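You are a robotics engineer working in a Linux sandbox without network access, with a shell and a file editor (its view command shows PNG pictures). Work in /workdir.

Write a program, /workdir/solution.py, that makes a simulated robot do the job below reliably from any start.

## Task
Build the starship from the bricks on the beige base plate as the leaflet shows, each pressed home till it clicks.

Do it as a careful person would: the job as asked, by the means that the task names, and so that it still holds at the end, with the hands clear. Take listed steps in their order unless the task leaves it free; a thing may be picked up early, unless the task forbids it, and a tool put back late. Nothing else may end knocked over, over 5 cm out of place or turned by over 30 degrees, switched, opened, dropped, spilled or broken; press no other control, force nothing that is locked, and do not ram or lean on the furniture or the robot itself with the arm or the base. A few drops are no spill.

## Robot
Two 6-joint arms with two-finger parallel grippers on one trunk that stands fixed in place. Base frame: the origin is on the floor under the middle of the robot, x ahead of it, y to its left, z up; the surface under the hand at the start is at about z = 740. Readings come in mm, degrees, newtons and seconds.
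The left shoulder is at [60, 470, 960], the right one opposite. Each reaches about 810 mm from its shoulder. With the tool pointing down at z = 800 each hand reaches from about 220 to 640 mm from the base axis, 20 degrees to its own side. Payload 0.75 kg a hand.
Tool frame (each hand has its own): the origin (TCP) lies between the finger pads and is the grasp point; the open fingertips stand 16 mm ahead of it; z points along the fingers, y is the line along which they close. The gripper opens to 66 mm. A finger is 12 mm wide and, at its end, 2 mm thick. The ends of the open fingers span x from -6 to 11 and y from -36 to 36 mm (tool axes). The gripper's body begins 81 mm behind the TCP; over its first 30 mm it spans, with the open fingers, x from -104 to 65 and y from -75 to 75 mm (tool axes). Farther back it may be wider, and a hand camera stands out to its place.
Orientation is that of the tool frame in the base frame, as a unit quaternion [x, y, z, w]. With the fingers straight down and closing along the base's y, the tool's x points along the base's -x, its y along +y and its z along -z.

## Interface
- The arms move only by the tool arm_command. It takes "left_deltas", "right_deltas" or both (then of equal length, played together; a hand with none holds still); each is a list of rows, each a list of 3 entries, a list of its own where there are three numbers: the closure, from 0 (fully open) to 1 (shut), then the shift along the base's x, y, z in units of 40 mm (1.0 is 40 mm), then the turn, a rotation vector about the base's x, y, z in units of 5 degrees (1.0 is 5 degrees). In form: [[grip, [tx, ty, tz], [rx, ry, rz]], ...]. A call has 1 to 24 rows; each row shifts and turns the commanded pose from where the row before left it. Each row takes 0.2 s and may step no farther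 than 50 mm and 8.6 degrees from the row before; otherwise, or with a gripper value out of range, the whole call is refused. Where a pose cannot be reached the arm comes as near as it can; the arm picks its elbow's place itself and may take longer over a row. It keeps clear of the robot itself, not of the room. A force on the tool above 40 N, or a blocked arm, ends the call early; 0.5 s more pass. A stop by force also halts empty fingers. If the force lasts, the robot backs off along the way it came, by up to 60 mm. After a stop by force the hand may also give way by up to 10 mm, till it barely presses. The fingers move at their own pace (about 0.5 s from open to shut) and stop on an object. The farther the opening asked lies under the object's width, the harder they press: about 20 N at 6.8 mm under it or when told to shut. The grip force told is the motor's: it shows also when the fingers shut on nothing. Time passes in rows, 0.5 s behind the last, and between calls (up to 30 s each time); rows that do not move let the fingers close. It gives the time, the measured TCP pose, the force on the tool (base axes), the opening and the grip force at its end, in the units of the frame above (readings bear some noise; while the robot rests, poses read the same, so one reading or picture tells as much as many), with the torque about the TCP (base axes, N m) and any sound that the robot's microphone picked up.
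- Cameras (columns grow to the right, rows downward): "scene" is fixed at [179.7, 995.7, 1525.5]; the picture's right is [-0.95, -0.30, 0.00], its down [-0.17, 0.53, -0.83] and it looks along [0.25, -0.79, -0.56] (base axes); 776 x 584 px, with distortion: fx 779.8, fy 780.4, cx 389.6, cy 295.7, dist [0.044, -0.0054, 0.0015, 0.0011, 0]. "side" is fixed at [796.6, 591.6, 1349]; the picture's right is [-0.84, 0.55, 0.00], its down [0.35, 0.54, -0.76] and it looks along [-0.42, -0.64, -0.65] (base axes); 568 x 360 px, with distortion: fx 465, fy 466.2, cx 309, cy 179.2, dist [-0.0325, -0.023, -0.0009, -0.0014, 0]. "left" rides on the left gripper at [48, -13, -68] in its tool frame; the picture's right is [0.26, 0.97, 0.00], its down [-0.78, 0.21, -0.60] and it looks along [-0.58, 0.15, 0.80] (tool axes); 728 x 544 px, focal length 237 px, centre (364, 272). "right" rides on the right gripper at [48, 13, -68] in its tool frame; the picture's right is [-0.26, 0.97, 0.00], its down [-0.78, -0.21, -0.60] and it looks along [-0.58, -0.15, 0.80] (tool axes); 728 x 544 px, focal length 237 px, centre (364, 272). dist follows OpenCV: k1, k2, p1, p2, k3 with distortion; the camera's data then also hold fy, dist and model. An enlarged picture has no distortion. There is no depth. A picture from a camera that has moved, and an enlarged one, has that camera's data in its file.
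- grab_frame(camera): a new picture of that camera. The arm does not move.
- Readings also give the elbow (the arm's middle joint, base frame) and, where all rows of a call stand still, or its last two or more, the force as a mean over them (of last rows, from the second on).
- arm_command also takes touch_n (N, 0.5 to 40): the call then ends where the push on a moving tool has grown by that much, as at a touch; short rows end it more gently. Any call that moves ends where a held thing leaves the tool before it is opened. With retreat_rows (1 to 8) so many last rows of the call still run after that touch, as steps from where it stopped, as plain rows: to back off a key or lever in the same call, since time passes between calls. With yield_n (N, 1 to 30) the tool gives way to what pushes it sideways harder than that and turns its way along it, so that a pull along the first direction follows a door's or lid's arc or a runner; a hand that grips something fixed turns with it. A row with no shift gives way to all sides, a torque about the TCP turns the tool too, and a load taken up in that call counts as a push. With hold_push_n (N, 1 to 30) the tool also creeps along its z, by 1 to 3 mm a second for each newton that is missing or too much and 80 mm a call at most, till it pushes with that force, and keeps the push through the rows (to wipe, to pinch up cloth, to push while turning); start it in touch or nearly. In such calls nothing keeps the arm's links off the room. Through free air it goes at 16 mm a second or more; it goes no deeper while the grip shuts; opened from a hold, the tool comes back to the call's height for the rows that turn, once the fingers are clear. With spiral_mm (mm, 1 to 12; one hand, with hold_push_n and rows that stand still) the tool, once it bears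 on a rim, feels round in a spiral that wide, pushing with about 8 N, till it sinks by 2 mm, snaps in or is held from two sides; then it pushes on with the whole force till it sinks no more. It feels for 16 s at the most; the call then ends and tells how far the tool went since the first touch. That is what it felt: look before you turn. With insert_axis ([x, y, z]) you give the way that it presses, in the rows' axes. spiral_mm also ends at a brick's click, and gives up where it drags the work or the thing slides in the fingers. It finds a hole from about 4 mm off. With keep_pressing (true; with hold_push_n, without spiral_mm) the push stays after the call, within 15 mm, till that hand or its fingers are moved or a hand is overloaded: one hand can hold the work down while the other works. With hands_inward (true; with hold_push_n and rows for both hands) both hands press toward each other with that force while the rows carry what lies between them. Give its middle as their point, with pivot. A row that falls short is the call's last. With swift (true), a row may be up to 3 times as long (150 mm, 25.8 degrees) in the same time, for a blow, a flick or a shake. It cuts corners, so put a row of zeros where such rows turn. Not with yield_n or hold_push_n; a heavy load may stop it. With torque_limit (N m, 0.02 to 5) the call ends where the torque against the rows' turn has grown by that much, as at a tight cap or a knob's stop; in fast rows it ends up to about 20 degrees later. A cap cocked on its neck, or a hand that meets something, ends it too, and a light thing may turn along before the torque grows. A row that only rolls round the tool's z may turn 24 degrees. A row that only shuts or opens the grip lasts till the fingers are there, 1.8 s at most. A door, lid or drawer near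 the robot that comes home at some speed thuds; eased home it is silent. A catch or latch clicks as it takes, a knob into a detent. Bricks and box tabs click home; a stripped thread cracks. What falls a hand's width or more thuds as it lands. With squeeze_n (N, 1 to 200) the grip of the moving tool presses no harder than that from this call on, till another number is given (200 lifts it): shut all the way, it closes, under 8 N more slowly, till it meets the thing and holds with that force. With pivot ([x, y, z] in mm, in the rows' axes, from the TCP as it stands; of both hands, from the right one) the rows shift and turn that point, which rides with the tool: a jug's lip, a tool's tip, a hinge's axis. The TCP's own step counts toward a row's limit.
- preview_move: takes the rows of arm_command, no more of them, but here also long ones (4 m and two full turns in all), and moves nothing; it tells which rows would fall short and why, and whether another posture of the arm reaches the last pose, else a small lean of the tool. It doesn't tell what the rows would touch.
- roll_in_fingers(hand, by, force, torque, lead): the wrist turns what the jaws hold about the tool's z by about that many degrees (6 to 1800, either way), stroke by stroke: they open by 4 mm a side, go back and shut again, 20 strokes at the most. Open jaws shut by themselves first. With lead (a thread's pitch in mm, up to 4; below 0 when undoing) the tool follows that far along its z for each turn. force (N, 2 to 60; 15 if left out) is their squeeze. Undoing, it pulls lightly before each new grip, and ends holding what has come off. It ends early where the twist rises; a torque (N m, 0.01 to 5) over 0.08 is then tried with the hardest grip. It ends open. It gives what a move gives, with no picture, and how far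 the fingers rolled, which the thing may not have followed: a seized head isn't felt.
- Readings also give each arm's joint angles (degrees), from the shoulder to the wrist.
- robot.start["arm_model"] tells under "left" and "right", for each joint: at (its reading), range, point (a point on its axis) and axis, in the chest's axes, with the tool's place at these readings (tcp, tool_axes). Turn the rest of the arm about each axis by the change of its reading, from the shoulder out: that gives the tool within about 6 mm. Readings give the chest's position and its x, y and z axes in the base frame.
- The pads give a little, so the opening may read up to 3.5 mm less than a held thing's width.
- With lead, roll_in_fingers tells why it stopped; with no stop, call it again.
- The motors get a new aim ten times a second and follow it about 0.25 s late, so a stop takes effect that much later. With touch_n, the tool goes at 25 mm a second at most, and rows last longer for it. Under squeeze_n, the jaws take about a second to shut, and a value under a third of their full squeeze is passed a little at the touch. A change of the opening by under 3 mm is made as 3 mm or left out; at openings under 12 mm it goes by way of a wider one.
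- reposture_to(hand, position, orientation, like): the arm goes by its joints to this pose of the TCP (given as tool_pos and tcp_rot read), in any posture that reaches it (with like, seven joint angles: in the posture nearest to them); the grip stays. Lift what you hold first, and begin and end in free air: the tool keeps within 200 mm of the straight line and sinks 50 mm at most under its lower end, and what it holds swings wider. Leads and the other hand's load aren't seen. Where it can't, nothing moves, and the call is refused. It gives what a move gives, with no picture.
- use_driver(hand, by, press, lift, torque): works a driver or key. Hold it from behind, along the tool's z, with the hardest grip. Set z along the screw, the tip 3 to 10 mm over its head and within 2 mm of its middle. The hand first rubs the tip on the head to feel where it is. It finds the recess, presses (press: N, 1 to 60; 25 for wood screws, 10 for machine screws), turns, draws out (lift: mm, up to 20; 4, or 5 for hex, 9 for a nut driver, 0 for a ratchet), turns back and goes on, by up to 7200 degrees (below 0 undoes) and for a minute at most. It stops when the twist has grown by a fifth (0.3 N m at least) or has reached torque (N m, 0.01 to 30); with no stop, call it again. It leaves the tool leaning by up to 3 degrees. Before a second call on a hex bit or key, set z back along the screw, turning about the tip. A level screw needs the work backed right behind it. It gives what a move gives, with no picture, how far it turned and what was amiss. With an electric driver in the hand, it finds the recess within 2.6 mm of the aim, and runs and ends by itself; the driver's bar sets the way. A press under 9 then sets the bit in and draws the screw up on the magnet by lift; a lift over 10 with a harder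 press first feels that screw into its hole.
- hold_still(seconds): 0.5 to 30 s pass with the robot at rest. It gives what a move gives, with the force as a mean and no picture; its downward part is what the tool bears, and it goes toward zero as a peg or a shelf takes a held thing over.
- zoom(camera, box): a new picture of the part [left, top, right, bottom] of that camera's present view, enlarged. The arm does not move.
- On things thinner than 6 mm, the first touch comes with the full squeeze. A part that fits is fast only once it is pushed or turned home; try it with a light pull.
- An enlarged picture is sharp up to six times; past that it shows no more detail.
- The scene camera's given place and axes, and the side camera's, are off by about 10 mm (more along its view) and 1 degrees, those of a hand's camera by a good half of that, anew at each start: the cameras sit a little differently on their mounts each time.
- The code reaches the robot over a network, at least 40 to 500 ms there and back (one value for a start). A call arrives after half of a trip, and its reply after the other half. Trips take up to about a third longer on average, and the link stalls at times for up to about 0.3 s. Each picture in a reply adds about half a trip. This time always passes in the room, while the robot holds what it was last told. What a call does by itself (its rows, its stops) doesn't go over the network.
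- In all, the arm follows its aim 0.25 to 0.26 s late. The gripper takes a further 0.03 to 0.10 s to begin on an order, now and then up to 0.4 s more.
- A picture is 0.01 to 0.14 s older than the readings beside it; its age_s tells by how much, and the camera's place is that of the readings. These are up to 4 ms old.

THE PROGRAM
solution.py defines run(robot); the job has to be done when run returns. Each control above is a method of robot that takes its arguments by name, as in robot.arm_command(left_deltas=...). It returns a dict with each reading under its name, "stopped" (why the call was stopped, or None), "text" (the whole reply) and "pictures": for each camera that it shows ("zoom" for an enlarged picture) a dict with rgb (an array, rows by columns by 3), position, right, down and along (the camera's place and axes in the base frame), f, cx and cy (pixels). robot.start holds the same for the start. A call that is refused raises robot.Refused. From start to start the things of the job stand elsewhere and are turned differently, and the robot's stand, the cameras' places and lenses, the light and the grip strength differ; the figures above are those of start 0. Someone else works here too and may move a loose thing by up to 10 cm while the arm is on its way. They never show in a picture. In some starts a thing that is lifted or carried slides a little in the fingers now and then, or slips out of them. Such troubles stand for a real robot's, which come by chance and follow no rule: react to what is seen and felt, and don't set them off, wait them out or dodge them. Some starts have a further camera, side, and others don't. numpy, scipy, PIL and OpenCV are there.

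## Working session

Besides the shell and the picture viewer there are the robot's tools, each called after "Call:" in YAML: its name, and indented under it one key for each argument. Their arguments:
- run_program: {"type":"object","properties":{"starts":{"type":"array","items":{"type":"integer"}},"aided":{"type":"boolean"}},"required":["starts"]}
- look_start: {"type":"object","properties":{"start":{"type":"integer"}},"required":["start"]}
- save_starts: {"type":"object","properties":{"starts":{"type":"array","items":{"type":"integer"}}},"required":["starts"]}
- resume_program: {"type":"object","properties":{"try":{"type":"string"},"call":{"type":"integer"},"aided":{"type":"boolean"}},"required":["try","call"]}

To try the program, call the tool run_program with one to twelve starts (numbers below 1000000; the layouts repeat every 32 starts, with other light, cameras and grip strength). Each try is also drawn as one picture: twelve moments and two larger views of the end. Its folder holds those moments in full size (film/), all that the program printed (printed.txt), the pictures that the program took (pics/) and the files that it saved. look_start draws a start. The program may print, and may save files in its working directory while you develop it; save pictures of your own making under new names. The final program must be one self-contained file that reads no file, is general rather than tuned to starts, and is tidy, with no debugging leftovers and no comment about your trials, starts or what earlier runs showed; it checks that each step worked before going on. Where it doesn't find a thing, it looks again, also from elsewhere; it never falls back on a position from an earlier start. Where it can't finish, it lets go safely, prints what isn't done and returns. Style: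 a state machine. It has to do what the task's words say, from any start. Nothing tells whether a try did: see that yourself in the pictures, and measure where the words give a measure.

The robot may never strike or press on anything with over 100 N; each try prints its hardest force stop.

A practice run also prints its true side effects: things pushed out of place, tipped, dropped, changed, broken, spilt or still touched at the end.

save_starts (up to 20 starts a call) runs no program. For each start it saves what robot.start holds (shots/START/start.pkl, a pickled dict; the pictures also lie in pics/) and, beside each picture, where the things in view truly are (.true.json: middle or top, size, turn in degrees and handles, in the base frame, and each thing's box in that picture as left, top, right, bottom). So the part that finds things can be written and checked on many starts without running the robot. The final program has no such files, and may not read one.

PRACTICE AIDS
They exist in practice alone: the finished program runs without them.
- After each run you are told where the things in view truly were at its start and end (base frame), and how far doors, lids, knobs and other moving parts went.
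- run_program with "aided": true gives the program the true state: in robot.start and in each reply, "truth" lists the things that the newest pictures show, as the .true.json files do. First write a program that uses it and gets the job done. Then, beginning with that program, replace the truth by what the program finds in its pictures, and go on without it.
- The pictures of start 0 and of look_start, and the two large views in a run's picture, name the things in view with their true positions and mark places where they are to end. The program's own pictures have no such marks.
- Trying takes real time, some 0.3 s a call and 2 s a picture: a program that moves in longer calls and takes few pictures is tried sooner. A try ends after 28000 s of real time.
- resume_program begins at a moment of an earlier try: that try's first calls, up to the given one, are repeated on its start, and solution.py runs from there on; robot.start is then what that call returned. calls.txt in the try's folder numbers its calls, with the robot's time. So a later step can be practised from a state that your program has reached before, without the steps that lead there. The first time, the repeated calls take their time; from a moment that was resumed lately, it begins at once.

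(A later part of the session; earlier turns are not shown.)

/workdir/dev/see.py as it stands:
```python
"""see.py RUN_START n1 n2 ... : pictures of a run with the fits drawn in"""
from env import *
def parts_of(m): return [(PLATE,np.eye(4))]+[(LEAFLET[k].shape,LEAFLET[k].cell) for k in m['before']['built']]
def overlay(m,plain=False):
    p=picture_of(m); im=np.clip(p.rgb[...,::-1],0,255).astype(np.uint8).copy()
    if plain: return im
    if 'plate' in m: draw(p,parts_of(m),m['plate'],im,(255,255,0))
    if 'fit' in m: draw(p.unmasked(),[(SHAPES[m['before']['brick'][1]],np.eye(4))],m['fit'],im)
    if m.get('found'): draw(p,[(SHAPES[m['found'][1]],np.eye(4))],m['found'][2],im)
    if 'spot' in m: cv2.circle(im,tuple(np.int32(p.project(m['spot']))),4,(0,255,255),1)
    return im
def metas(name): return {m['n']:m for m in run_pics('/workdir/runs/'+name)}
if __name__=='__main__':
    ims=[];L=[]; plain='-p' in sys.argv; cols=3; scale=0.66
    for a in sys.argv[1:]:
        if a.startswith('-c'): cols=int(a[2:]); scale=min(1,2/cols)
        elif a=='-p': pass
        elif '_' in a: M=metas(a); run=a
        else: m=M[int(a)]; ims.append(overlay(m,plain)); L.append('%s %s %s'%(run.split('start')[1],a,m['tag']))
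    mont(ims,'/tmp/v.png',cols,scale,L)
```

```bash
cd /workdir; cat src/g_plan.py
```

```text
# ---------------------------------------------------------------------------
# Choosing grips, and places to put a brick down. All choices are rated by costs.
# ---------------------------------------------------------------------------

TILTS = np.arange(-35, 51, 5)               # of the hand as it takes a brick
DROP_TILTS = np.arange(-45, 66, 5)          # and as it lets one go; the steepest need a small fall
GRIP_HEIGHT = 3.8           # of the fingertips above the bottom of a brick that is to be pressed on
RELEASE_OPENING, TAMP_OPENING = 24.0, 6.4
SET_DOWN, FLIP, TOUCHING, HOPELESS = 7.0, 14.0, 20.0, 100.0
LEAN = np.array([9.0, 7.0])         # the roll and pitch with which a brick comes down on one corner
CORNERS = np.array([(1, 1), (1, -1), (-1, 1), (-1, -1)])


def pivot_of(shape, corner):
    """The point of a brick's underside about which it leans toward a corner."""
    return np.r_[corner * (shape.high[:2] - 3), -HEIGHT / 2]


def leaning(shape, corner, share=1.0):
    """The pose of a brick that leans toward a corner, in the frame of the upright one."""
    rotation, pivot = turn(share * np.r_[LEAN * corner[::-1] * (-1, 1), 0]), pivot_of(shape, corner)
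    return pose(rotation, pivot - rotation @ pivot)


def tips_pose(tilt):
    """The tool at heading 0, with the lowest corner of its tips at z = 0 and the pads' hold over the origin."""
    rotation = tool_rotation(0, tilt)
    tips = TIP_CORNERS @ rotation.T
    return pose(rotation, [0.09 * tilt - tips[:, 0].mean(), 0, -tips[:, 2].min()])


TIPS_POSES = np.array([tips_pose(tilt) for tilt in TILTS])


def tilt_cost(tools):
    tilt = np.degrees(np.arccos((-tools[..., 2, 2]).clip(-1, 1)))
    return 0.04 * tilt + 0.0013 * tilt ** 2


def likeness(tools, tool):
    """From 1 for poses that are turned like the tool to 0 for quite different ones."""
    return np.exp(4 * (dot(tools[:, :3, :3], tool[:3, :3]).sum(1) - 3))


def yawed(angles):
    return np.array([pose(turn(Z * angle)) for angle in angles])


def closing_axes(shape, down):
    """The axes along which a resting brick can be taken, each with its cost."""
    if shape.form == "round" and abs(down[2]) > 0.9:
        return [(turn(Z * angle) @ Y, 0.0) for angle in range(0, 180, 15)]
    if shape.form == "round":
        return [(unit(np.cross(down, Z)), 0.0), (Z, 2.0)]
    axes = [(Y, 0.0), (Z, 2.0)] + [(X, float(shape.length > 2))] * (shape.form == "box")
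    return [(axis, cost) for axis, cost in axes if abs(axis @ down) < 0.1]


@functools.lru_cache(64)
def grips_on(shape, down):
    """Ways to take a resting brick: the tool's pose in the brick's frame once it is held, the same while
    the open fingers come down (they may stand askew, and then turn the brick), the opening and a cost."""
    down, rows = np.array(down), []
    for (axis, cost), sign in itertools.product(closing_axes(shape, down), (1, -1)):
        frame = np.c_[np.cross(down, sign * axis), sign * axis, -down]
        low, high = (shape.extremes @ frame).min(0), (shape.extremes @ frame).max(0)
        middle = (np.r_[shape.studs.mean(0), 0] if axis is Z else shape.middle) @ frame
        base = pose(frame, frame @ (middle[0], (low[1] + high[1]) / 2, low[2]))
        heights = (2.2, GRIP_HEIGHT) if high[2] - low[2] < 13 else ((high[2] - low[2]) / 2 - 3.5,)
        offsets = [d for d in (0, 2, -2, 4.5, -4.5, 9, -9) if abs(d) < (high[0] - low[0]) / 2 - 3.5]
        twists = (0,) if shape.form == "round" or high[1] - low[1] > 20 else (0, 15, -15, 30, -30, 45, -45)
        for height, offset, twist in itertools.product(heights, offsets, twists):
            held, askew = (base @ pose(turn(Z * angle), (offset, 0, height)) @ TIPS_POSES for angle in (0, twist))
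            opening = (high[1] - low[1]) / np.cos(np.radians(twist)) + 10 * np.tan(np.radians(abs(twist))) + 9
            extra = cost + 0.15 * abs(offset) + 0.14 * abs(twist) + 0.004 * twist ** 2 + (height < 3)
            rows.append((held, askew, np.full(len(TILTS), opening), np.full(len(TILTS), extra)))
    return [np.concatenate(column) for column in zip(*rows)]


def grips_for(brick):
    """The same for a brick as it lies. If it leans, the hand may lean less: the fingers turn it as they close."""
    rotation = brick.pose[:3, :3]
    held, askew, openings, extra = grips = grips_on(brick.shape, tuple(nearest_down(brick.shape, -rotation[2]).round(6)))
    closing = held[:, :3, 1] @ rotation.T
    slant, rows = np.degrees(np.arcsin(closing[:, 2].clip(-1, 1))), [grips]
    for share in (0.5, 1.0) if np.abs(slant).max() > 8 else ():
        rolls = share * slant[:, None] * unit(np.cross(Z, closing)) @ rotation
        rolled, angle = askew.copy(), share * np.abs(slant)
        rolled[:, :3] = Rotation.from_rotvec(rolls, degrees=True).as_matrix() @ askew[:, :3]
        rows.append((held, rolled, openings + 0.15 * angle, extra + 0.4 * angle))
    return [np.concatenate(column) for column in zip(*rows)]


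def flips_left(shape, downs):
    """How many times a brick that rests this way has to be turned over till it stands upright."""
    x, y, z = np.moveaxis(downs, -1, 0)
    if shape.form == "slope":
        return np.select([z < -0.9, x < -0.9, (x > 0.3) & (np.abs(y) < 0.5)], [0, 1, 1.9], 2.2)
    return np.select([z < -0.9, z < 0.5], [0, 1 + 0.1 * (shape.length - 2) * np.abs(x)], 2)


def tipping(brick, grips):
    """For grips (rotations) and each of the DROP_TILTS: the flips that are left once the brick is let go,
    and the cost of putting it down like that."""
    tools = np.array([tool_rotation(0, tilt) for tilt in range(DROP_TILTS[0] - 10, DROP_TILTS[-1] + 11, 5)])
    downs = np.einsum("gij,tj->gti", grips, -tools[:, 2])
    rested = roll_out(brick.shape, downs)
    flips = flips_left(brick.shape, rested)
    risk = np.lib.stride_tricks.sliding_window_view(flips, 5, axis=1) @ [0.15, 0.25, 0.2, 0.25, 0.15]
    tumble = 0.1 * np.maximum(np.degrees(np.arccos(dot(downs, rested).clip(-1, 1))) - 3, 0) + tilt_cost(tools)
    steep = 0.3 * np.abs(DROP_TILTS - DROP_TILTS.clip(TILTS[0], TILTS[-1]))
    return flips[:, 2:-2], (SET_DOWN + 4 * brick.moves + tumble[:, 2:-2] + steep
                            + FLIP * (1 + 0.2 * brick.moves) * np.maximum(risk, flips[:, 2:-2]))


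def bearing_points(shape):
    """Where the fingertips can press on a brick's top, the middle first, and the normal of the surface there."""
    middle, reach = -2.7 * (shape.name == "2x2 slope"), 4.7 * (shape.length - 2)
    planes = shape.outer[shape.outer[:, 2] > 0.05]
    for x in dict.fromkeys((middle, middle - reach, middle + reach)):
        heights = -(planes[:, 3] + planes[:, 0] * x) / planes[:, 2]
        yield np.r_[x, 0, heights.min()], planes[heights.argmin(), :3]


def with_room(costs, relief, tools, openings, keep):
    """The costs with what the hand's want of room adds; all but the best few are dropped."""
    chosen = np.argsort(costs)[:keep]
    chosen = chosen[costs[chosen] < HOPELESS]
    result = np.full(len(costs), np.inf)
    if len(chosen):
        result[chosen] = costs[chosen] + relief.costs(tools[chosen], np.broadcast_to(openings, len(costs))[chosen])
    return result


@dataclass
class Plan:
    """How a brick is taken, and for which part (None if it is only in the way)."""
    arm: Arm
    brick: Brick
    part: Part
    held: np.ndarray
    askew: np.ndarray
    opening: float
    cost: float
    cramped: bool


class Planner:
    def __init__(self, scene, arms):
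        self.scene, self.arms = scene, arms
        self.failed = []        # tool poses at which the part that is due hasn't gone on

    def plate_cost(self, plate):
        """How awkward the parts that are still to come are to reach with the plate at this pose."""
        cells = np.array([plate @ shifted(part.cell, Z * (GRIP_HEIGHT - HEIGHT / 2))
                          for part in LEAFLET if part not in self.scene.built])
        tools = cells[:, None] @ (yawed((0, 180))[:, None] @ TIPS_POSES[TILTS <= 45]).reshape(-1, 4, 4)
        costs = np.min([arm.chain.strain(tools) for arm in self.arms], axis=0) + 3 * tilt_cost(tools)
        return (costs.min(1).clip(max=TOUCHING) ** 2).mean() ** 0.5

    def lay_out(self):
        """The best of the plate's four turns, and a pose close to that where the arms reach all parts well."""
        start, options = levelled(self.scene.plate), []
        relief = Relief(self.scene.ground, start[:3, 3], self.scene.solids())
        rim = PLATE.points[~PLATE.detail] * (1.05, 1.05, 0)
        shifts = [np.zeros(3)] + [turn(Z * direction) @ X * length for direction in range(0, 360, 45) for length in (12, 24)]
        for shift, yaw in itertools.product(shifts, (0, 8, -8, 15, -15)):
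            moved = nudged(start, np.r_[shift, 0, 0, yaw])
            in_the_way = np.abs(relief.gaps(apply(moved, rim), relief.heights) - PLATE_THICKNESS).max() > 2
            effort = 0.04 * np.linalg.norm(shift) + 0.06 * abs(yaw) + (0.7 + 3 * in_the_way) * bool(yaw or shift.any())
            options += [(self.plate_cost(moved @ quarter) + effort, start @ quarter, moved @ quarter)
                        for quarter in yawed((0, 90, 180, 270))]
        return min(options, key=lambda option: option[0])[1:]

    def leanings(self, arm, grips, part, cell):
        """For each corner and grip, the tool's pose with the brick leaning on that corner, and its cost.
        The low corner has to be at the far end from a part that the brick abuts."""
        leans = np.array([shifted(leaning(part.shape, corner), Z) for corner in CORNERS])
        tools = levelled(self.scene.plate) @ cell @ leans[:, None] @ grips
        blocked = CORNERS @ (self.scene.away_from_neighbour(part) @ cell[:3, :2]) < -0.5
        return tools, np.where(blocked[:, None], np.inf, arm.chain.strain(tools) + 0.5 * tilt_cost(tools))

    def low_corners(self, arm, held, part, cell):
        """The corners on which the held brick can come down, the best first."""
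        tools, costs = (column[:, 0] for column in self.leanings(arm, inverse(held)[None], part, cell))
        costs = costs + self.scene.relief(tools[0, :3, 3]).costs(tools, arm.opening + 1.5)
        return [CORNERS[k] for k in np.argsort(costs) if costs[k] <= costs.min() + 4]

    def placing(self, arm, grips, part):
        """For each grip, the cost of pressing the part on with it, and the brick's pose on the plate."""
        shape, plate = part.shape, levelled(self.scene.plate)
        tips = grips[:, :3] @ np.c_[TIP_CORNERS, np.ones(2)].T
        tilt = np.degrees(np.arctan2(-grips[:, 2, 0], -grips[:, 2, 2]))
        hold = tips.mean(2) + 0.09 * tilt[:, None] * np.cross(Z, grips[:, :3, 1]) - shape.middle
        quality = (np.square(tips[:, 2].min(1) + HEIGHT / 2 - GRIP_HEIGHT) + 0.15 * dot(hold[:, :2], hold[:, :2])
                   + np.square(grips[:, 2, 1] / 0.05) + np.square(grips[:, 0, 1] / 0.05) * (shape.symmetry < 4)
                   + 0.5 * np.maximum(-8 - tilt, 0))
        cells = part.cell @ yawed(range(0, 360, 360 // shape.symmetry))
        tools = (plate @ cells[:, None] @ grips).reshape(-1, 4, 4)
        leaned = np.concatenate([self.leanings(arm, grips, part, cell)[1].min(0) for cell in cells])
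        costs = (np.tile(quality, len(cells)) + arm.chain.strain(tools) + 3 * tilt_cost(tools) + 0.4 * leaned
                 + sum(4 * likeness(tools, failed) for failed in self.failed))
        costs = with_room(costs, self.scene.relief(tools[0, :3, 3]), tools, RELEASE_OPENING, 500).reshape(len(cells), -1)
        return costs.min(0), cells[costs.argmin(0)]

    def tampings(self, arm, part, cell, others):
        """Ways to press with the fingertips on a part, and then on those of the others that lie bare: the tool's
        pose on the plate, the point of the tool that bears, and the forces."""
        plate, own, rest = levelled(self.scene.plate), [], []
        relief = Relief(self.scene.ground, plate[:3, 3], [(part.shape, plate @ cell), *self.scene.solids()])
        others = sorted(others, key=lambda other: np.linalg.norm(other.cell[:3, 3] - cell[:3, 3]))
        for shape, where in [(part.shape, cell)] + [(other.shape, other.cell) for other in others]:
            yaws = yawed(range(0, 360, 90 if shape.symmetry == 4 else 180))
            turns = (yaws[:, None] @ TIPS_POSES[np.abs(TILTS) >= 10]).reshape(-1, 4, 4)
            for place, normal in bearing_points(shape):
                points = TIP_CORNERS[(normal @ turns[:, :3, :3] @ TIP_CORNERS.T).argmin(1)]
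                turns[:, :3, 3] = place - np.einsum("nij,nj->ni", turns[:, :3, :3], points)
                tools = shifted(plate, Z * 2) @ where @ turns
                costs = (arm.chain.strain(tools) + tilt_cost(tools) + relief.costs(tools, TAMP_OPENING)
                         - 3 * likeness(tools, arm.tool))
                k = costs.argmin()
                if where is cell or costs[k] < TOUCHING:
                    (own if where is cell else rest).append((where @ turns[k], points[k]))
        return ([(*own[0], (24, 33))] + [(*way, (33, 46)) for way in own[1:] + own[:1]]
                + [(*way, (24,)) for way in rest[:6]])

    def picking(self, brick, part, at_hand=None, inertia=0.0):
        """The best way to take a brick: to press it on at once, or to put it down in a better attitude.
        With inertia, the arm at hand is preferred as it stands."""
        held, askew, openings, extra = grips_for(brick)
        tools, relief = brick.pose @ askew, self.scene.relief(brick.pose[:3, 3], brick)
        distinct, index = np.unique(held.round(4), axis=0, return_inverse=True)
        rotations, which = np.unique(distinct[:, :3, :3], axis=0, return_inverse=True)
        set_down = tipping(brick, rotations)[1].min(1)[which.ravel()]
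        extra = extra + sum(8 * likeness(tools, failed) for failed in brick.failed)
        if at_hand is not None:
            extra = extra + 2 * inertia * np.minimum(3 - dot(tools[:, :3, :3], at_hand.tool[:3, :3]).sum(1), 0.3) ** 0.5
        plans = []
        for arm in self.arms:
            after = set_down
            if part is not None:
                after = np.minimum(set_down + self.least_placing(part), self.placing(arm, distinct, part)[0])
            costs = extra + after[index.ravel()] + arm.chain.strain(tools) + tilt_cost(tools) + inertia * (arm is not at_hand)
            with_hand = with_room(costs, relief, tools, openings, 1200)
            k = with_hand.argmin()
            plans.append(Plan(arm, brick, part, held[k], askew[k], openings[k], with_hand[k],
                              with_hand[k] > costs[k] + TOUCHING))
        return min(plans, key=lambda plan: plan.cost)

    def good_grips(self, part):
        """For each arm, the best few grips with which it can press a part on, and their costs."""
        grips = np.unique(grips_on(part.shape, (0, 0, -1))[0].round(4), axis=0)
        for arm in self.arms:
            costs = self.placing(arm, grips, part)[0]
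            order = np.argsort(costs)
            best = order[np.unique(grips[order, :3, :3].round(2), axis=0, return_index=True)[1]]
            best = best[costs[best] < min(costs.min() + 6, HOPELESS)]
            if len(best):
                yield arm, grips[best], costs[best]

    def least_placing(self, part):
        return min([costs.min() for _, _, costs in self.good_grips(part)], default=HOPELESS / 2)

    def outlook(self, part, places, yaws):
        """The cost of taking an upright brick from these places, at these yaws, and pressing it on."""
        result = np.full((len(places), len(yaws)), HOPELESS / 2)
        for arm, grips, costs in self.good_grips(part):
            tools = np.tile(yawed(yaws)[:, None] @ grips, (len(places), 1, 1, 1, 1))
            tools[..., :3, 3] += places[:, None, None] + Z * HEIGHT / 2
            result = np.minimum(result, (costs + arm.chain.strain(tools) + tilt_cost(tools)).min(2))
        return result

    def want_of_height(self, tools, low):
        """By how much the tool has to be raised at these poses for the hand's low points to clear the ground."""
        points = HAND[low] @ tools[..., :3, :3].swapaxes(-1, -2) + tools[..., None, :3, 3]
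        pixels = np.int32(Chart.pixel(points)).clip(0, np.subtract(self.scene.ground.shape[::-1], 1))
        return (self.scene.ground[pixels[..., 1], pixels[..., 0]] + 1.2 * HAND_MARGINS[low] - points[..., 2]).max(-1, initial=0)

    def setting_down(self, arm, brick, held, part):
        """The best way to put down a brick that sits in the hand like this: its cost and the tool's pose."""
        shape, yaws = brick.shape, np.arange(0, 360, 15)
        places, room = self.scene.free_spots()
        costs = (0.15 * np.maximum(shape.high[0] + 28 - room, 0) + 1000 * (room < shape.high[0] + 8)
                 + 0.004 * np.linalg.norm(places - arm.tool[:3, 3], axis=1) + 1.5 * (places[:, 2] < BOARD_Z)
                 + 0.006 * np.abs(places[:, 1]) + 1000 * (np.linalg.norm(places - arm.chain.shoulder, axis=1) > 720))
        chosen = np.argsort(costs)[:200]
        places, costs = places[chosen], costs[chosen]
        flips, tip_costs = (column[0] for column in tipping(brick, inverse(held)[None, :3, :3]))
        outlook = np.zeros((len(places), len(yaws))) if part is None else self.outlook(part, places, yaws)
        tools, totals = [], []
        for k in np.argsort(tip_costs)[:5]:
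            level = pose(tool_rotation(0, DROP_TILTS[k]))
            level[:3, 3] -= np.r_[(level @ held)[:2, 3], apply(level @ held, shape.extremes)[:, 2].min()]
            tool = np.tile(yawed(yaws) @ level, (len(places), 1, 1, 1))
            tool[..., :3, 3] += places[:, None]
            fall = self.want_of_height(tool, apply(level, HAND)[:, 2] < 1.2 * HAND_MARGINS)
            tool[..., 2, 3] += fall
            rotation = (level @ held)[:3, :3]
            yaw = heading_of((turn_onto(rotation[:, 2], Z) @ rotation)[:, 0])
            later = outlook.min(1, keepdims=True) if flips[k] else np.roll(outlook, -round(yaw / 15), axis=1)
            tools.append(tool.reshape(-1, 4, 4))
            totals.append((costs[:, None] + later + arm.chain.strain(tool) + 0.5 * fall).ravel() + tip_costs[k])
        tools = np.concatenate(tools)
        totals = np.concatenate(totals) + sum(4 * likeness(tools, failed) for failed in brick.failed)
        best = np.argsort(totals)[:30]
        totals = [totals[k] + self.scene.relief(tools[k, :3, 3]).costs(tools[k, None], arm.opening + 12)[0] for k in best]
        return min(totals), tools[best[np.argmin(totals)]]
```

```bash
cd /workdir/dev; python3 see.py -c3 033_start4 151 155 157 162 168
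```

```text
(no output)
```

View /tmp/v.png

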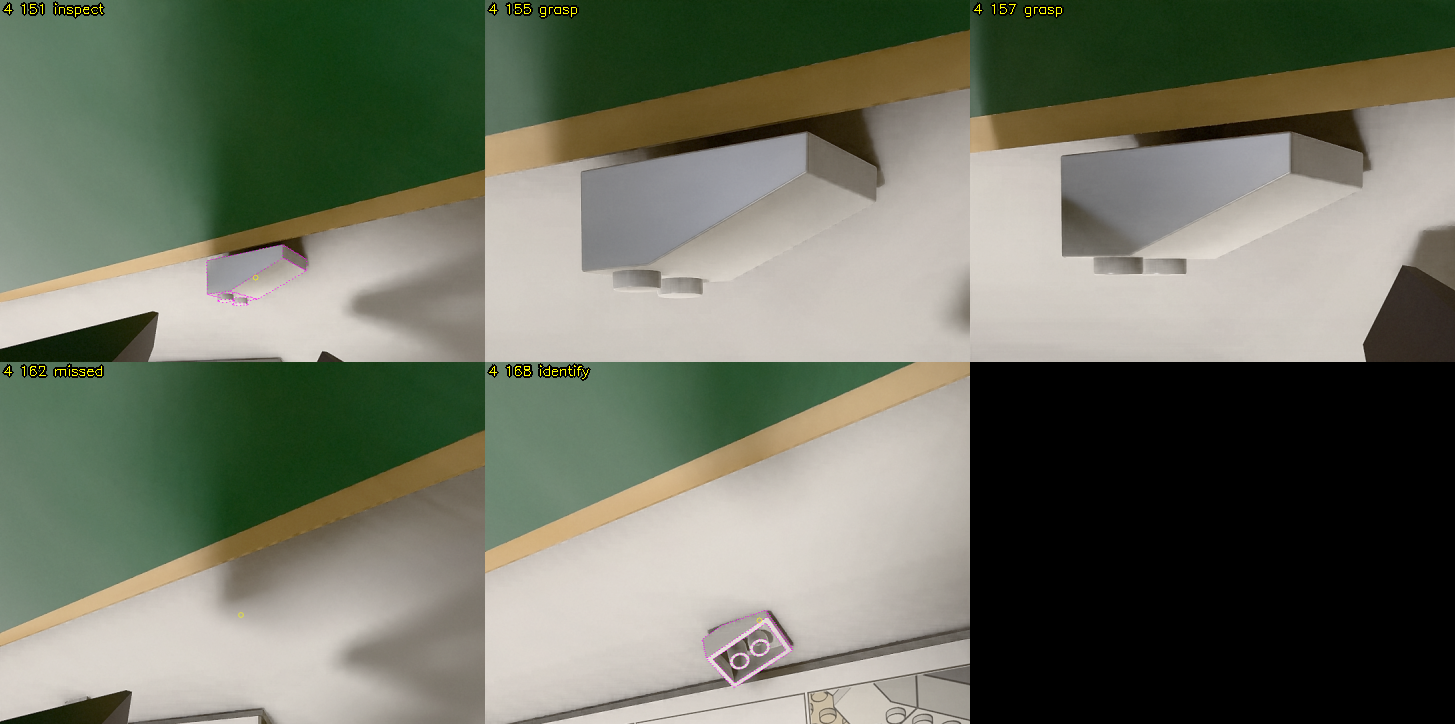

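```bash
cd /workdir; cat src/f_chart.py
```

```text
# ---------------------------------------------------------------------------
# The table seen from above
# ---------------------------------------------------------------------------

RIM_WIDTH = 6.0


class Chart:
    """A map of the table, put together from pictures; columns run along x and rows along y."""
    LOW, HIGH, SCALE = np.array([190, -680]), np.array([790, 680]), 1.5

    def __init__(self):
        size = np.int32((self.HIGH - self.LOW) * self.SCALE)[::-1]
        self.rgb = np.zeros((*size, 3), np.float32)
        self.inside, self.edges, self.corners = np.zeros((3, *size), np.float32)

    @classmethod
    def pixel(cls, points):
        return (np.asarray(points)[..., :2] - cls.LOW) * cls.SCALE

    @classmethod
    def place(cls, pixels):
        return np.asarray(pixels) / cls.SCALE + cls.LOW

    def filled(self, points, margin=0.0):
        """The mask of the outline around some points."""
        mask, outline = np.zeros(self.inside.shape, np.uint8), cv2.convexHull(np.int32(self.pixel(points)))
        cv2.polylines(cv2.fillConvexPoly(mask, outline, 1), [outline], True, 1, int(2 * margin * self.SCALE) + 1)
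        return mask > 0

    def add(self, picture, middle):
        """Takes in the colours around a place, how much edge there is, and how much of it turns corners."""
        low, high = (np.clip((middle[:2] + k * np.array([150, 230])) // 2 * 2, self.LOW, self.HIGH) for k in (-1, 1))
        flat = from_above(picture, low, high, BOARD_Z, self.SCALE)
        column, row = np.int32(self.pixel(low))
        part = np.s_[row:row + flat.size[1], column:column + flat.size[0]]
        inside = cv2.distanceTransform(np.pad(flat.free, 1), cv2.DIST_L2, 3)[1:-1, 1:-1]
        gx, gy = flat.slopes()
        xx, xy, yy = (gx * gx).sum(2), (gx * gy).sum(2), (gy * gy).sum(2)
        weight = (inside > 3) * belief(np.sqrt(np.maximum(xx + yy - 6, 0)) / 1.5) / np.maximum(xx + yy, 1e-6)
        xx, xy, yy = (cv2.GaussianBlur(np.float32(v * weight), (0, 0), 5 * self.SCALE) for v in (xx, xy, yy))
        better = inside > self.inside[part]
        self.rgb[part][better], self.edges[part][better] = flat.rgb[better], (xx + yy)[better]
        self.inside[part] = np.maximum(self.inside[part], inside)
        self.corners[part] = np.maximum(self.corners[part], (xx + yy) / 2 - np.hypot((xx - yy) / 2, xy))

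    def board(self):
        """The pose and half sizes of the green board; None if it isn't there."""
        green = np.uint8(is_green(cv2.GaussianBlur(self.rgb, (0, 0), 1.0)))
        outlines = cv2.findContours(cv2.morphologyEx(green, cv2.MORPH_OPEN, disc(9)), cv2.RETR_EXTERNAL,
                                    cv2.CHAIN_APPROX_NONE)[0]
        if not outlines:
            return None
        outline = np.float32(self.place(max(outlines, key=cv2.contourArea)[:, 0]))
        middle, sides, angle = cv2.minAreaRect(outline)

        def misfits(values):
            local = (outline - values[:2]) @ turn(Z * values[2])[:2, :2]
            return (np.abs(local) - values[3:]).max(1)

        values = least_squares(misfits, [*middle, angle, *np.divide(sides, 2) - 1], loss="cauchy").x
        quarters = round(values[2] / 90)
        return (pose(turn(Z * (values[2] - 90 * quarters)), (*values[:2], BOARD_Z)),
                np.roll(values[3:], quarters) + RIM_WIDTH + 0.5)

    def clutter(self, board_corners):
        """The mask of all that is large and neither the board nor bare table."""
        board, seen = self.filled(board_corners, 6), self.inside > 0
        smooth = cv2.GaussianBlur(self.rgb, (0, 0), 2.0)
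        brightness = smooth.sum(2) + 1
        hue = smooth / brightness[..., None]
        around = self.filled(board_corners, 45) & ~board & seen
        bare = ((np.abs(hue - np.median(hue[around], axis=0)).max(2) < 0.045) & (self.edges < 0.15)
                & (brightness > 0.45 * np.median(brightness[around])))
        other = np.uint8(~bare & ~board)[::3, ::3]
        for operation, size in ((cv2.MORPH_CLOSE, 5), (cv2.MORPH_OPEN, 27), (cv2.MORPH_CLOSE, 27), (cv2.MORPH_DILATE, 9)):
            other = cv2.morphologyEx(other, operation, disc(size))
        _, labels, stats, _ = cv2.connectedComponentsWithStats(other)
        large = other & (stats[:, cv2.CC_STAT_AREA] > 2500)[labels]
        return (cv2.resize(large, board.shape[::-1], interpolation=cv2.INTER_NEAREST) > 0) & ~board

    def spots(self, ignored, least):
        """The places where something small seems to lie, the clearest first."""
        response = cv2.GaussianBlur(np.minimum(self.corners, 0.25) * ~ignored, (0, 0), 6.5 * self.SCALE)
        rows, columns = np.nonzero((response == cv2.dilate(response, disc(15 * self.SCALE))) & (response > least))
        order = np.argsort(-response[rows, columns])
        return [self.place((columns[k], rows[k])) for k in order]


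class Relief:
    """The heights of what stands around a place, to tell where there is room for the hand."""
    RADIUS = 170
    MARGINS, PENALTIES = (0.0, 1.4, 3.4), (30.0, 5.0, 1.5)

    def __init__(self, ground, middle, solids):
        half = int(self.RADIUS * Chart.SCALE)
        column, row = np.int32(Chart.pixel(middle))
        self.corner = np.array([column - half, row - half])
        shift = np.float32([[1, 0, -self.corner[0]], [0, 1, -self.corner[1]]])
        self.heights = cv2.warpAffine(ground, shift, (2 * half, 2 * half), flags=cv2.INTER_NEAREST,
                                      borderMode=cv2.BORDER_REPLICATE)
        for shape, where in solids:
            self.raise_by(shape, where)
        self.widened = [cv2.dilate(self.heights, disc(2 * margin * Chart.SCALE + 1)) for margin in self.MARGINS]

    def raise_by(self, shape, where):
        pixels = Chart.pixel(apply(where, shape.extremes)) - self.corner
        low, high = (np.int32(v).clip(0, len(self.heights)) for v in (pixels.min(0), pixels.max(0) + 2))
        if (high <= low).any():
            return
        grid = Chart.place(np.dstack(np.meshgrid(*map(np.arange, low, high))) + self.corner)
        normals = shape.outer[:, :3] @ where[:3, :3].T
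        beside = grid @ normals[:, :2].T + shape.outer[:, 3] - normals @ where[:3, 3]
        upward = normals[:, 2] > 0.05
        top = (-beside[..., upward] / normals[upward, 2]).min(2)
        within = (beside + top[..., None] * normals[:, 2]).max(2) < 0.2
        part = self.heights[low[1]:high[1], low[0]:high[0]]
        part[within] = np.maximum(part, top)[within]

    def gaps(self, points, heights):
        pixels = np.int32(Chart.pixel(points) - self.corner + 0.5).clip(0, len(heights) - 1)
        return points[..., 2] - heights[pixels[..., 1], pixels[..., 0]]

    def costs(self, tools, openings):
        """For each pose of the tool, how badly the hand fits in; below 20 it touches nothing."""
        local = HAND + np.reshape(openings, (-1, 1, 1)) / 2 * HAND_OPENS[:, None] * Y
        points = local @ tools[:, :3, :3].transpose(0, 2, 1) + tools[:, None, :3, 3]
        return sum(penalty * (HAND_MARGINS - self.gaps(points, heights)).max(1).clip(0, 1.5)
                   for penalty, heights in zip(self.PENALTIES, self.widened))

    def drop(self, points):
        """How far a body with these points would sink till it rests."""
        return self.gaps(points, cv2.erode(self.heights, disc(7))).min()


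# ---------------------------------------------------------------------------
# The starship, and what is known of the table
# ---------------------------------------------------------------------------


@dataclass(eq=False)
class Part:
    step: int
    colour: str
    shape: Solid
    cell: np.ndarray        # its pose on the plate

    def __str__(self):
        return f"the {self.colour} {self.shape.name} of step {self.step}"


def leaflet_part(step, colour, name, column, row, level, across=False):
    """A part by its first column and row of studs. The nose points toward higher columns."""
    shape = SHAPES[name]
    studs = np.array((2, shape.length) if across else (shape.length, 2))
    middle = (np.array([column, row]) + studs / 2 - PLATE_STUDS / 2) * PITCH
    return Part(step, colour, shape, pose(turn(Z * 90 * across), (*middle, (level - 0.5) * HEIGHT)))


LEAFLET = [leaflet_part(*entry) for entry in (
    (2, "dark grey", "2x4", 2, 6, 1), (2, "dark grey", "2x4", 6, 6, 1),
    (3, "white", "2x3 slope", 10, 6, 1),
    (4, "white", "2x4", 2, 1, 1), (4, "white", "2x4", 2, 11, 1),
    (5, "red", "2x2 slope", 6, 1, 1), (5, "red", "2x2 slope", 6, 11, 1),
    (6, "grey", "2x6", 4, 1, 2, True), (6, "grey", "2x6", 4, 7, 2, True),
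    (7, "white", "2x3", 6, 6, 2), (7, "black", "2x2", 2, 6, 2),
    (8, "white", "2x2 slope", 9, 6, 2),
    (9, "black", "round", 2, 1, 2), (9, "black", "round", 2, 11, 2),
    (10, "red", "2x4", 3, 6, 3),
    (11, "blue", "2x2 slope", 7, 6, 3),
    (12, "red", "2x2 slope", 4, 1, 3), (12, "red", "2x2 slope", 4, 11, 3),
    (13, "white", "2x3 slope", 3, 6, 4),
)]


@dataclass(eq=False)
class Brick:
    """A loose brick."""
    colour: str
    shape: Solid
    pose: np.ndarray
    share: float = 1.0
    moves: int = 0                                  # how often it has been put down
    failed: list = field(default_factory=list)      # tool poses at which a grip on it has failed


def same_kind(a, b):
    return a.shape is b.shape and a.colour == b.colour


def fit_brick(picture, brick, guess, blockers):
    """A known brick's pose near a guess. Dark bricks look a little too small, and so too far away."""
    fit = fit_pose(picture, [(brick.shape, np.eye(4))], guess, [3] * 3 + [4] * 3, [2, 1.2, 0.8, 0.5, 0.4, 0.3], blockers)
    shrink = {"black": 0.03, "dark grey": 0.022}.get(brick.colour, 0.0) / picture.scale_at(guess[:3, 3])
    fit.pose = shifted(fit.pose, shrink * (picture.eye - fit.pose[:3, 3]))
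    return fit


def colour_misfits(picture, shape, where):
    """For each colour of the set, how unlike it the brick at this pose looks (3 is wholly unlike). Its sides may
    lie in shade and the lamp's glare may whiten most of its top, so the darker parts of the top count."""
    body, scale = [apply(where, shape.corners)], picture.scale_at(where[:3, 3])
    inside = picture.covered(body, -0.7 * scale) & (picture.free > 0)
    around = picture.rgb[picture.covered(body, 22 * scale) & ~picture.covered(body, 6 * scale) & (picture.free > 0)]
    rays = picture.ray(np.argwhere(inside)[:, ::-1]) @ where[:3, :3]
    on_top = shape.faces_met(apply(inverse(where), picture.eye), rays) @ where[2, :3] > 0.6
    if min(on_top.sum(), len(around)) < 20:
        return {part.colour: 3.0 for part in LEAFLET}
    inner = picture.rgb[inside].clip(1)
    board, (r, g, b) = is_green(around), inner.T
    paper = 1.85 * np.median(around[board, 1]) if board.mean() > 0.4 else np.percentile(around[~board, 1], 60)
    light = np.percentile(g[on_top], 70 if where[2, 2] < -0.6 else 10) / max(paper, 1)
    red = np.clip((np.percentile(r / g, 85) - 1.6) * 3, 0, 3) * (np.median(r) > 45)
    blue = np.clip((np.percentile(b / r, 70) - 1.1) * 4, 0, 1)
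    ground = 8 * ((is_green(inner) | (b < 0.8 * g) & (r < 1.6 * g)) & (g > 0.45 * paper))[on_top].mean()

    def outside(low, high):
        return ground + red + min(4 * max(low - light, light - high, 0), 1.5)

    return {"red": ground + 3 - red, "white": outside(0.72, 9) + blue, "grey": outside(0.15, 0.85),
            "dark grey": outside(0, 0.6), "black": outside(0, 0.42), "blue": outside(0.35, 9) + 1 - blue}


class Scene:
    """The board, the plate with what is built on it, and the loose bricks."""

    def __init__(self):
        self.plate, self.built, self.bricks = None, [], []
        self.ground = np.full_like(Chart().inside, BOARD_Z)
        self.board = self.board_corners = self.rim = self.clutter = None

    def take_over(self, chart):
        """Takes the board and the large things around it from a chart of the whole table."""
        found = chart.board()
        if found is None:
            return
        board, half = found
        corners = apply(board, box_corners((*-half, 0), (*half, 0))[::2])
        self.board, self.clutter, self.board_corners = chart.filled(corners), chart.clutter(corners), corners
        self.rim = cv2.morphologyEx(np.uint8(self.board), cv2.MORPH_GRADIENT, disc(3)) > 0
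        rows, columns = np.indices(self.board.shape)
        depth = (Chart.place(np.dstack([columns, rows])) - board[:2, 3]) @ board[:2, 0]
        standing = self.clutter & (depth > -half[0])
        rise = 1.45 * cv2.distanceTransform(np.uint8(standing), cv2.DIST_L2, 3) / Chart.SCALE
        rise = np.minimum(rise, np.where(depth > half[0] + 30, 300, 80))
        self.ground = np.float32(np.where(self.board, BOARD_Z, TABLE_Z + rise))

    def parts(self, *more):
        """The plate and what is built, as solids with their poses on the plate."""
        return [(PLATE, np.eye(4))] + [(part.shape, part.cell) for part in (*self.built, *more)]

    def blockers(self):
        """What is built, as things that block the view."""
        return [(part.shape, self.plate @ part.cell, 0.3) for part in self.built]

    def solids(self, without=None):
        """All bricks, built or loose, with their poses in the base frame."""
        return ([(part.shape, levelled(self.plate) @ part.cell) for part in self.built]
                + [(brick.shape, brick.pose) for brick in self.bricks if brick is not without])

    def relief(self, middle, without=None):
        return Relief(self.ground, middle, [(PLATE, levelled(self.plate))] + self.solids(without))

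    def ceiling(self, points):
        """The height above which a hand passes over everything at these places."""
        tallest = max([apply(where, shape.extremes)[:, 2].max() for shape, where in self.solids()] + [BOARD_Z + 25])
        return np.maximum(sample(self.ground, Chart.pixel(points)), tallest)

    def on_ground(self, place):
        """About where the middle of a brick is that lies at this place."""
        return np.r_[place[:2], np.clip(sample(self.ground, Chart.pixel([place[:2]]))[0], TABLE_Z, BOARD_Z) + 5.5]

    def on_top(self, place):
        """The same for a brick that lies on whatever else is there."""
        relief = self.relief(place)
        return np.r_[place[:2], place[2] - relief.gaps(place, relief.heights) + 5.5]

    def taken(self, margin=0.0):
        """The mask of the chart that the plate and the bricks cover."""
        chart = Chart()
        return np.any([chart.filled(apply(where, shape.corners), margin)
                       for shape, where in [(PLATE, self.plate)] + self.solids()], axis=0)

    def explains(self, spot):
        """Whether a known brick lies at this spot."""
        return any(brick.shape.contains(apply(inverse(brick.pose), np.r_[spot[:2], brick.pose[2, 3]]), 5.0)
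                   for brick in self.bricks)

    def surplus(self, kind):
        """How many more bricks of a kind are on record than are still to be built."""
        needed = sum(same_kind(kind, part) for part in LEAFLET if part not in self.built)
        return sum(same_kind(kind, brick) for brick in self.bricks) - needed

    def missing(self):
        return list(dict.fromkeys(part.shape for part in LEAFLET if self.surplus(part) < 0))

    def on_plate(self, brick):
        return np.abs(apply(inverse(self.plate) @ brick.pose, brick.shape.corners)[:, :2]).max(1).min() < PLATE_HALF - 5

    def neighbours(self, brick):
        return [other for other in self.bricks if other is not brick
                and np.linalg.norm(other.pose[:3, 3] - brick.pose[:3, 3]) < other.shape.high[0] + brick.shape.high[0] + 25]

    def away_from_neighbour(self, part):
        """The direction on the plate away from the built part that a part abuts; zero if there is none."""
        own = apply(part.cell, part.shape.corners)
        for other in self.built:
            corners = apply(other.cell, other.shape.corners)
            gaps = np.maximum(own.min(0) - corners.max(0), corners.min(0) - own.max(0))
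            if gaps[:2].max() < 1 and np.sort(gaps)[1] < -1 and gaps[2] < -1:
                return (gaps > 0) * np.sign(part.cell[:3, 3] - other.cell[:3, 3])
        return np.zeros(3)

    def strays(self, picture):
        """The spots where something lies on the plate that isn't built there."""
        view = picture.overhead(self.plate, 60, 2.0)
        bare = view.covered([apply(self.plate, PLATE.corners)], -4) & (view.free > 0)
        bare &= ~view.covered([apply(self.plate @ where, shape.extremes) for shape, where in self.parts()[1:]], 3)
        smooth = cv2.GaussianBlur(view.rgb, (0, 0), 3.0)
        brightness = smooth.sum(2) + 1
        hue = smooth / brightness[..., None]
        odd = ((np.abs(hue - np.median(hue[bare], axis=0)).max(2) > 0.04) | (brightness < 0.45 * np.median(brightness[bare])))
        middles = cv2.connectedComponentsWithStats(cv2.morphologyEx(np.uint8(odd & bare), cv2.MORPH_OPEN, disc(11)))[3]
        return [view.on_level(middle, self.plate[2, 3] + 6) for middle in middles[1:]]

    def free_spots(self):
        """Places where a brick can be put down, and how much level room (mm) there is around each."""
        free = np.uint8(~(self.taken() | self.clutter | self.rim))
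        room = cv2.distanceTransform(free, cv2.DIST_L2, 3)[::18, ::18] / Chart.SCALE
        rows, columns = np.nonzero(room > 20)
        places = np.c_[Chart.place(18 * np.c_[columns, rows]), self.ground[18 * rows, 18 * columns]]
        return places, room[rows, columns]

    def identify(self, picture, spot, reach, known=None, leaning=()):
        """The brick that the picture shows within reach of a spot, or None. 'known' is the one expected there;
        'leaning' are the shapes that are worth a search in all attitudes."""
        matcher = Matcher(picture, spot, reach, self.solids(known))
        if known is not None:
            matcher.refine(known.shape, known.pose, (3.0, 1.8, 1.2, 0.8, 0.5, 0.4))
        shape, fit = matcher.search(leaning)
        misfits = colour_misfits(matcher.fine, shape, fit.pose)
        kind = max(LEAFLET, key=lambda part: matcher.fits[part.shape].score - 8 * misfits[part.colour])
        fit, colour = matcher.fits[kind.shape], kind.colour
        expected = known is not None and known.shape is kind.shape
        if not (fit.sure or kind.shape in leaning and fit.share > (0.5 if expected else 0.58) and fit.weakest > 0.35):
            return None
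        if misfits[colour] > 2.5 or part_in_view(picture, kind.shape, fit.pose, matcher.others) < 0.4:
            return None
        return Brick(known.colour if expected and colour == "white" else colour, kind.shape, fit.pose, fit.share)

    def rested(self, brick, eye):
        """The brick's pose, laid flat if it nearly is, and moved along the line of sight till it rests."""
        rotation, place = brick.pose[:3, :3], brick.pose[:3, 3]
        down = rotation @ nearest_down(brick.shape, -rotation[2])
        if angle_between(down, -Z) < 10:
            rotation = turn_onto(down, -Z) @ rotation
        drop = self.relief(place).drop(apply(pose(rotation, place), brick.shape.outline))
        sight = place - eye
        return pose(rotation, place - sight * drop / sight[2] * (abs(drop) < 0.03 * np.linalg.norm(sight) + 1))

    def fallen(self, brick):
        """The pose in which a brick that is let go just above a level surface comes to rest."""
        rotation, place = brick.pose[:3, :3], brick.pose[:3, 3]
        rotation = turn_onto(rotation @ nearest_down(brick.shape, roll_out(brick.shape, -rotation[2])), -Z) @ rotation
        return pose(rotation, place - Z * self.relief(place).drop(apply(pose(rotation, place), brick.shape.outline)))
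```

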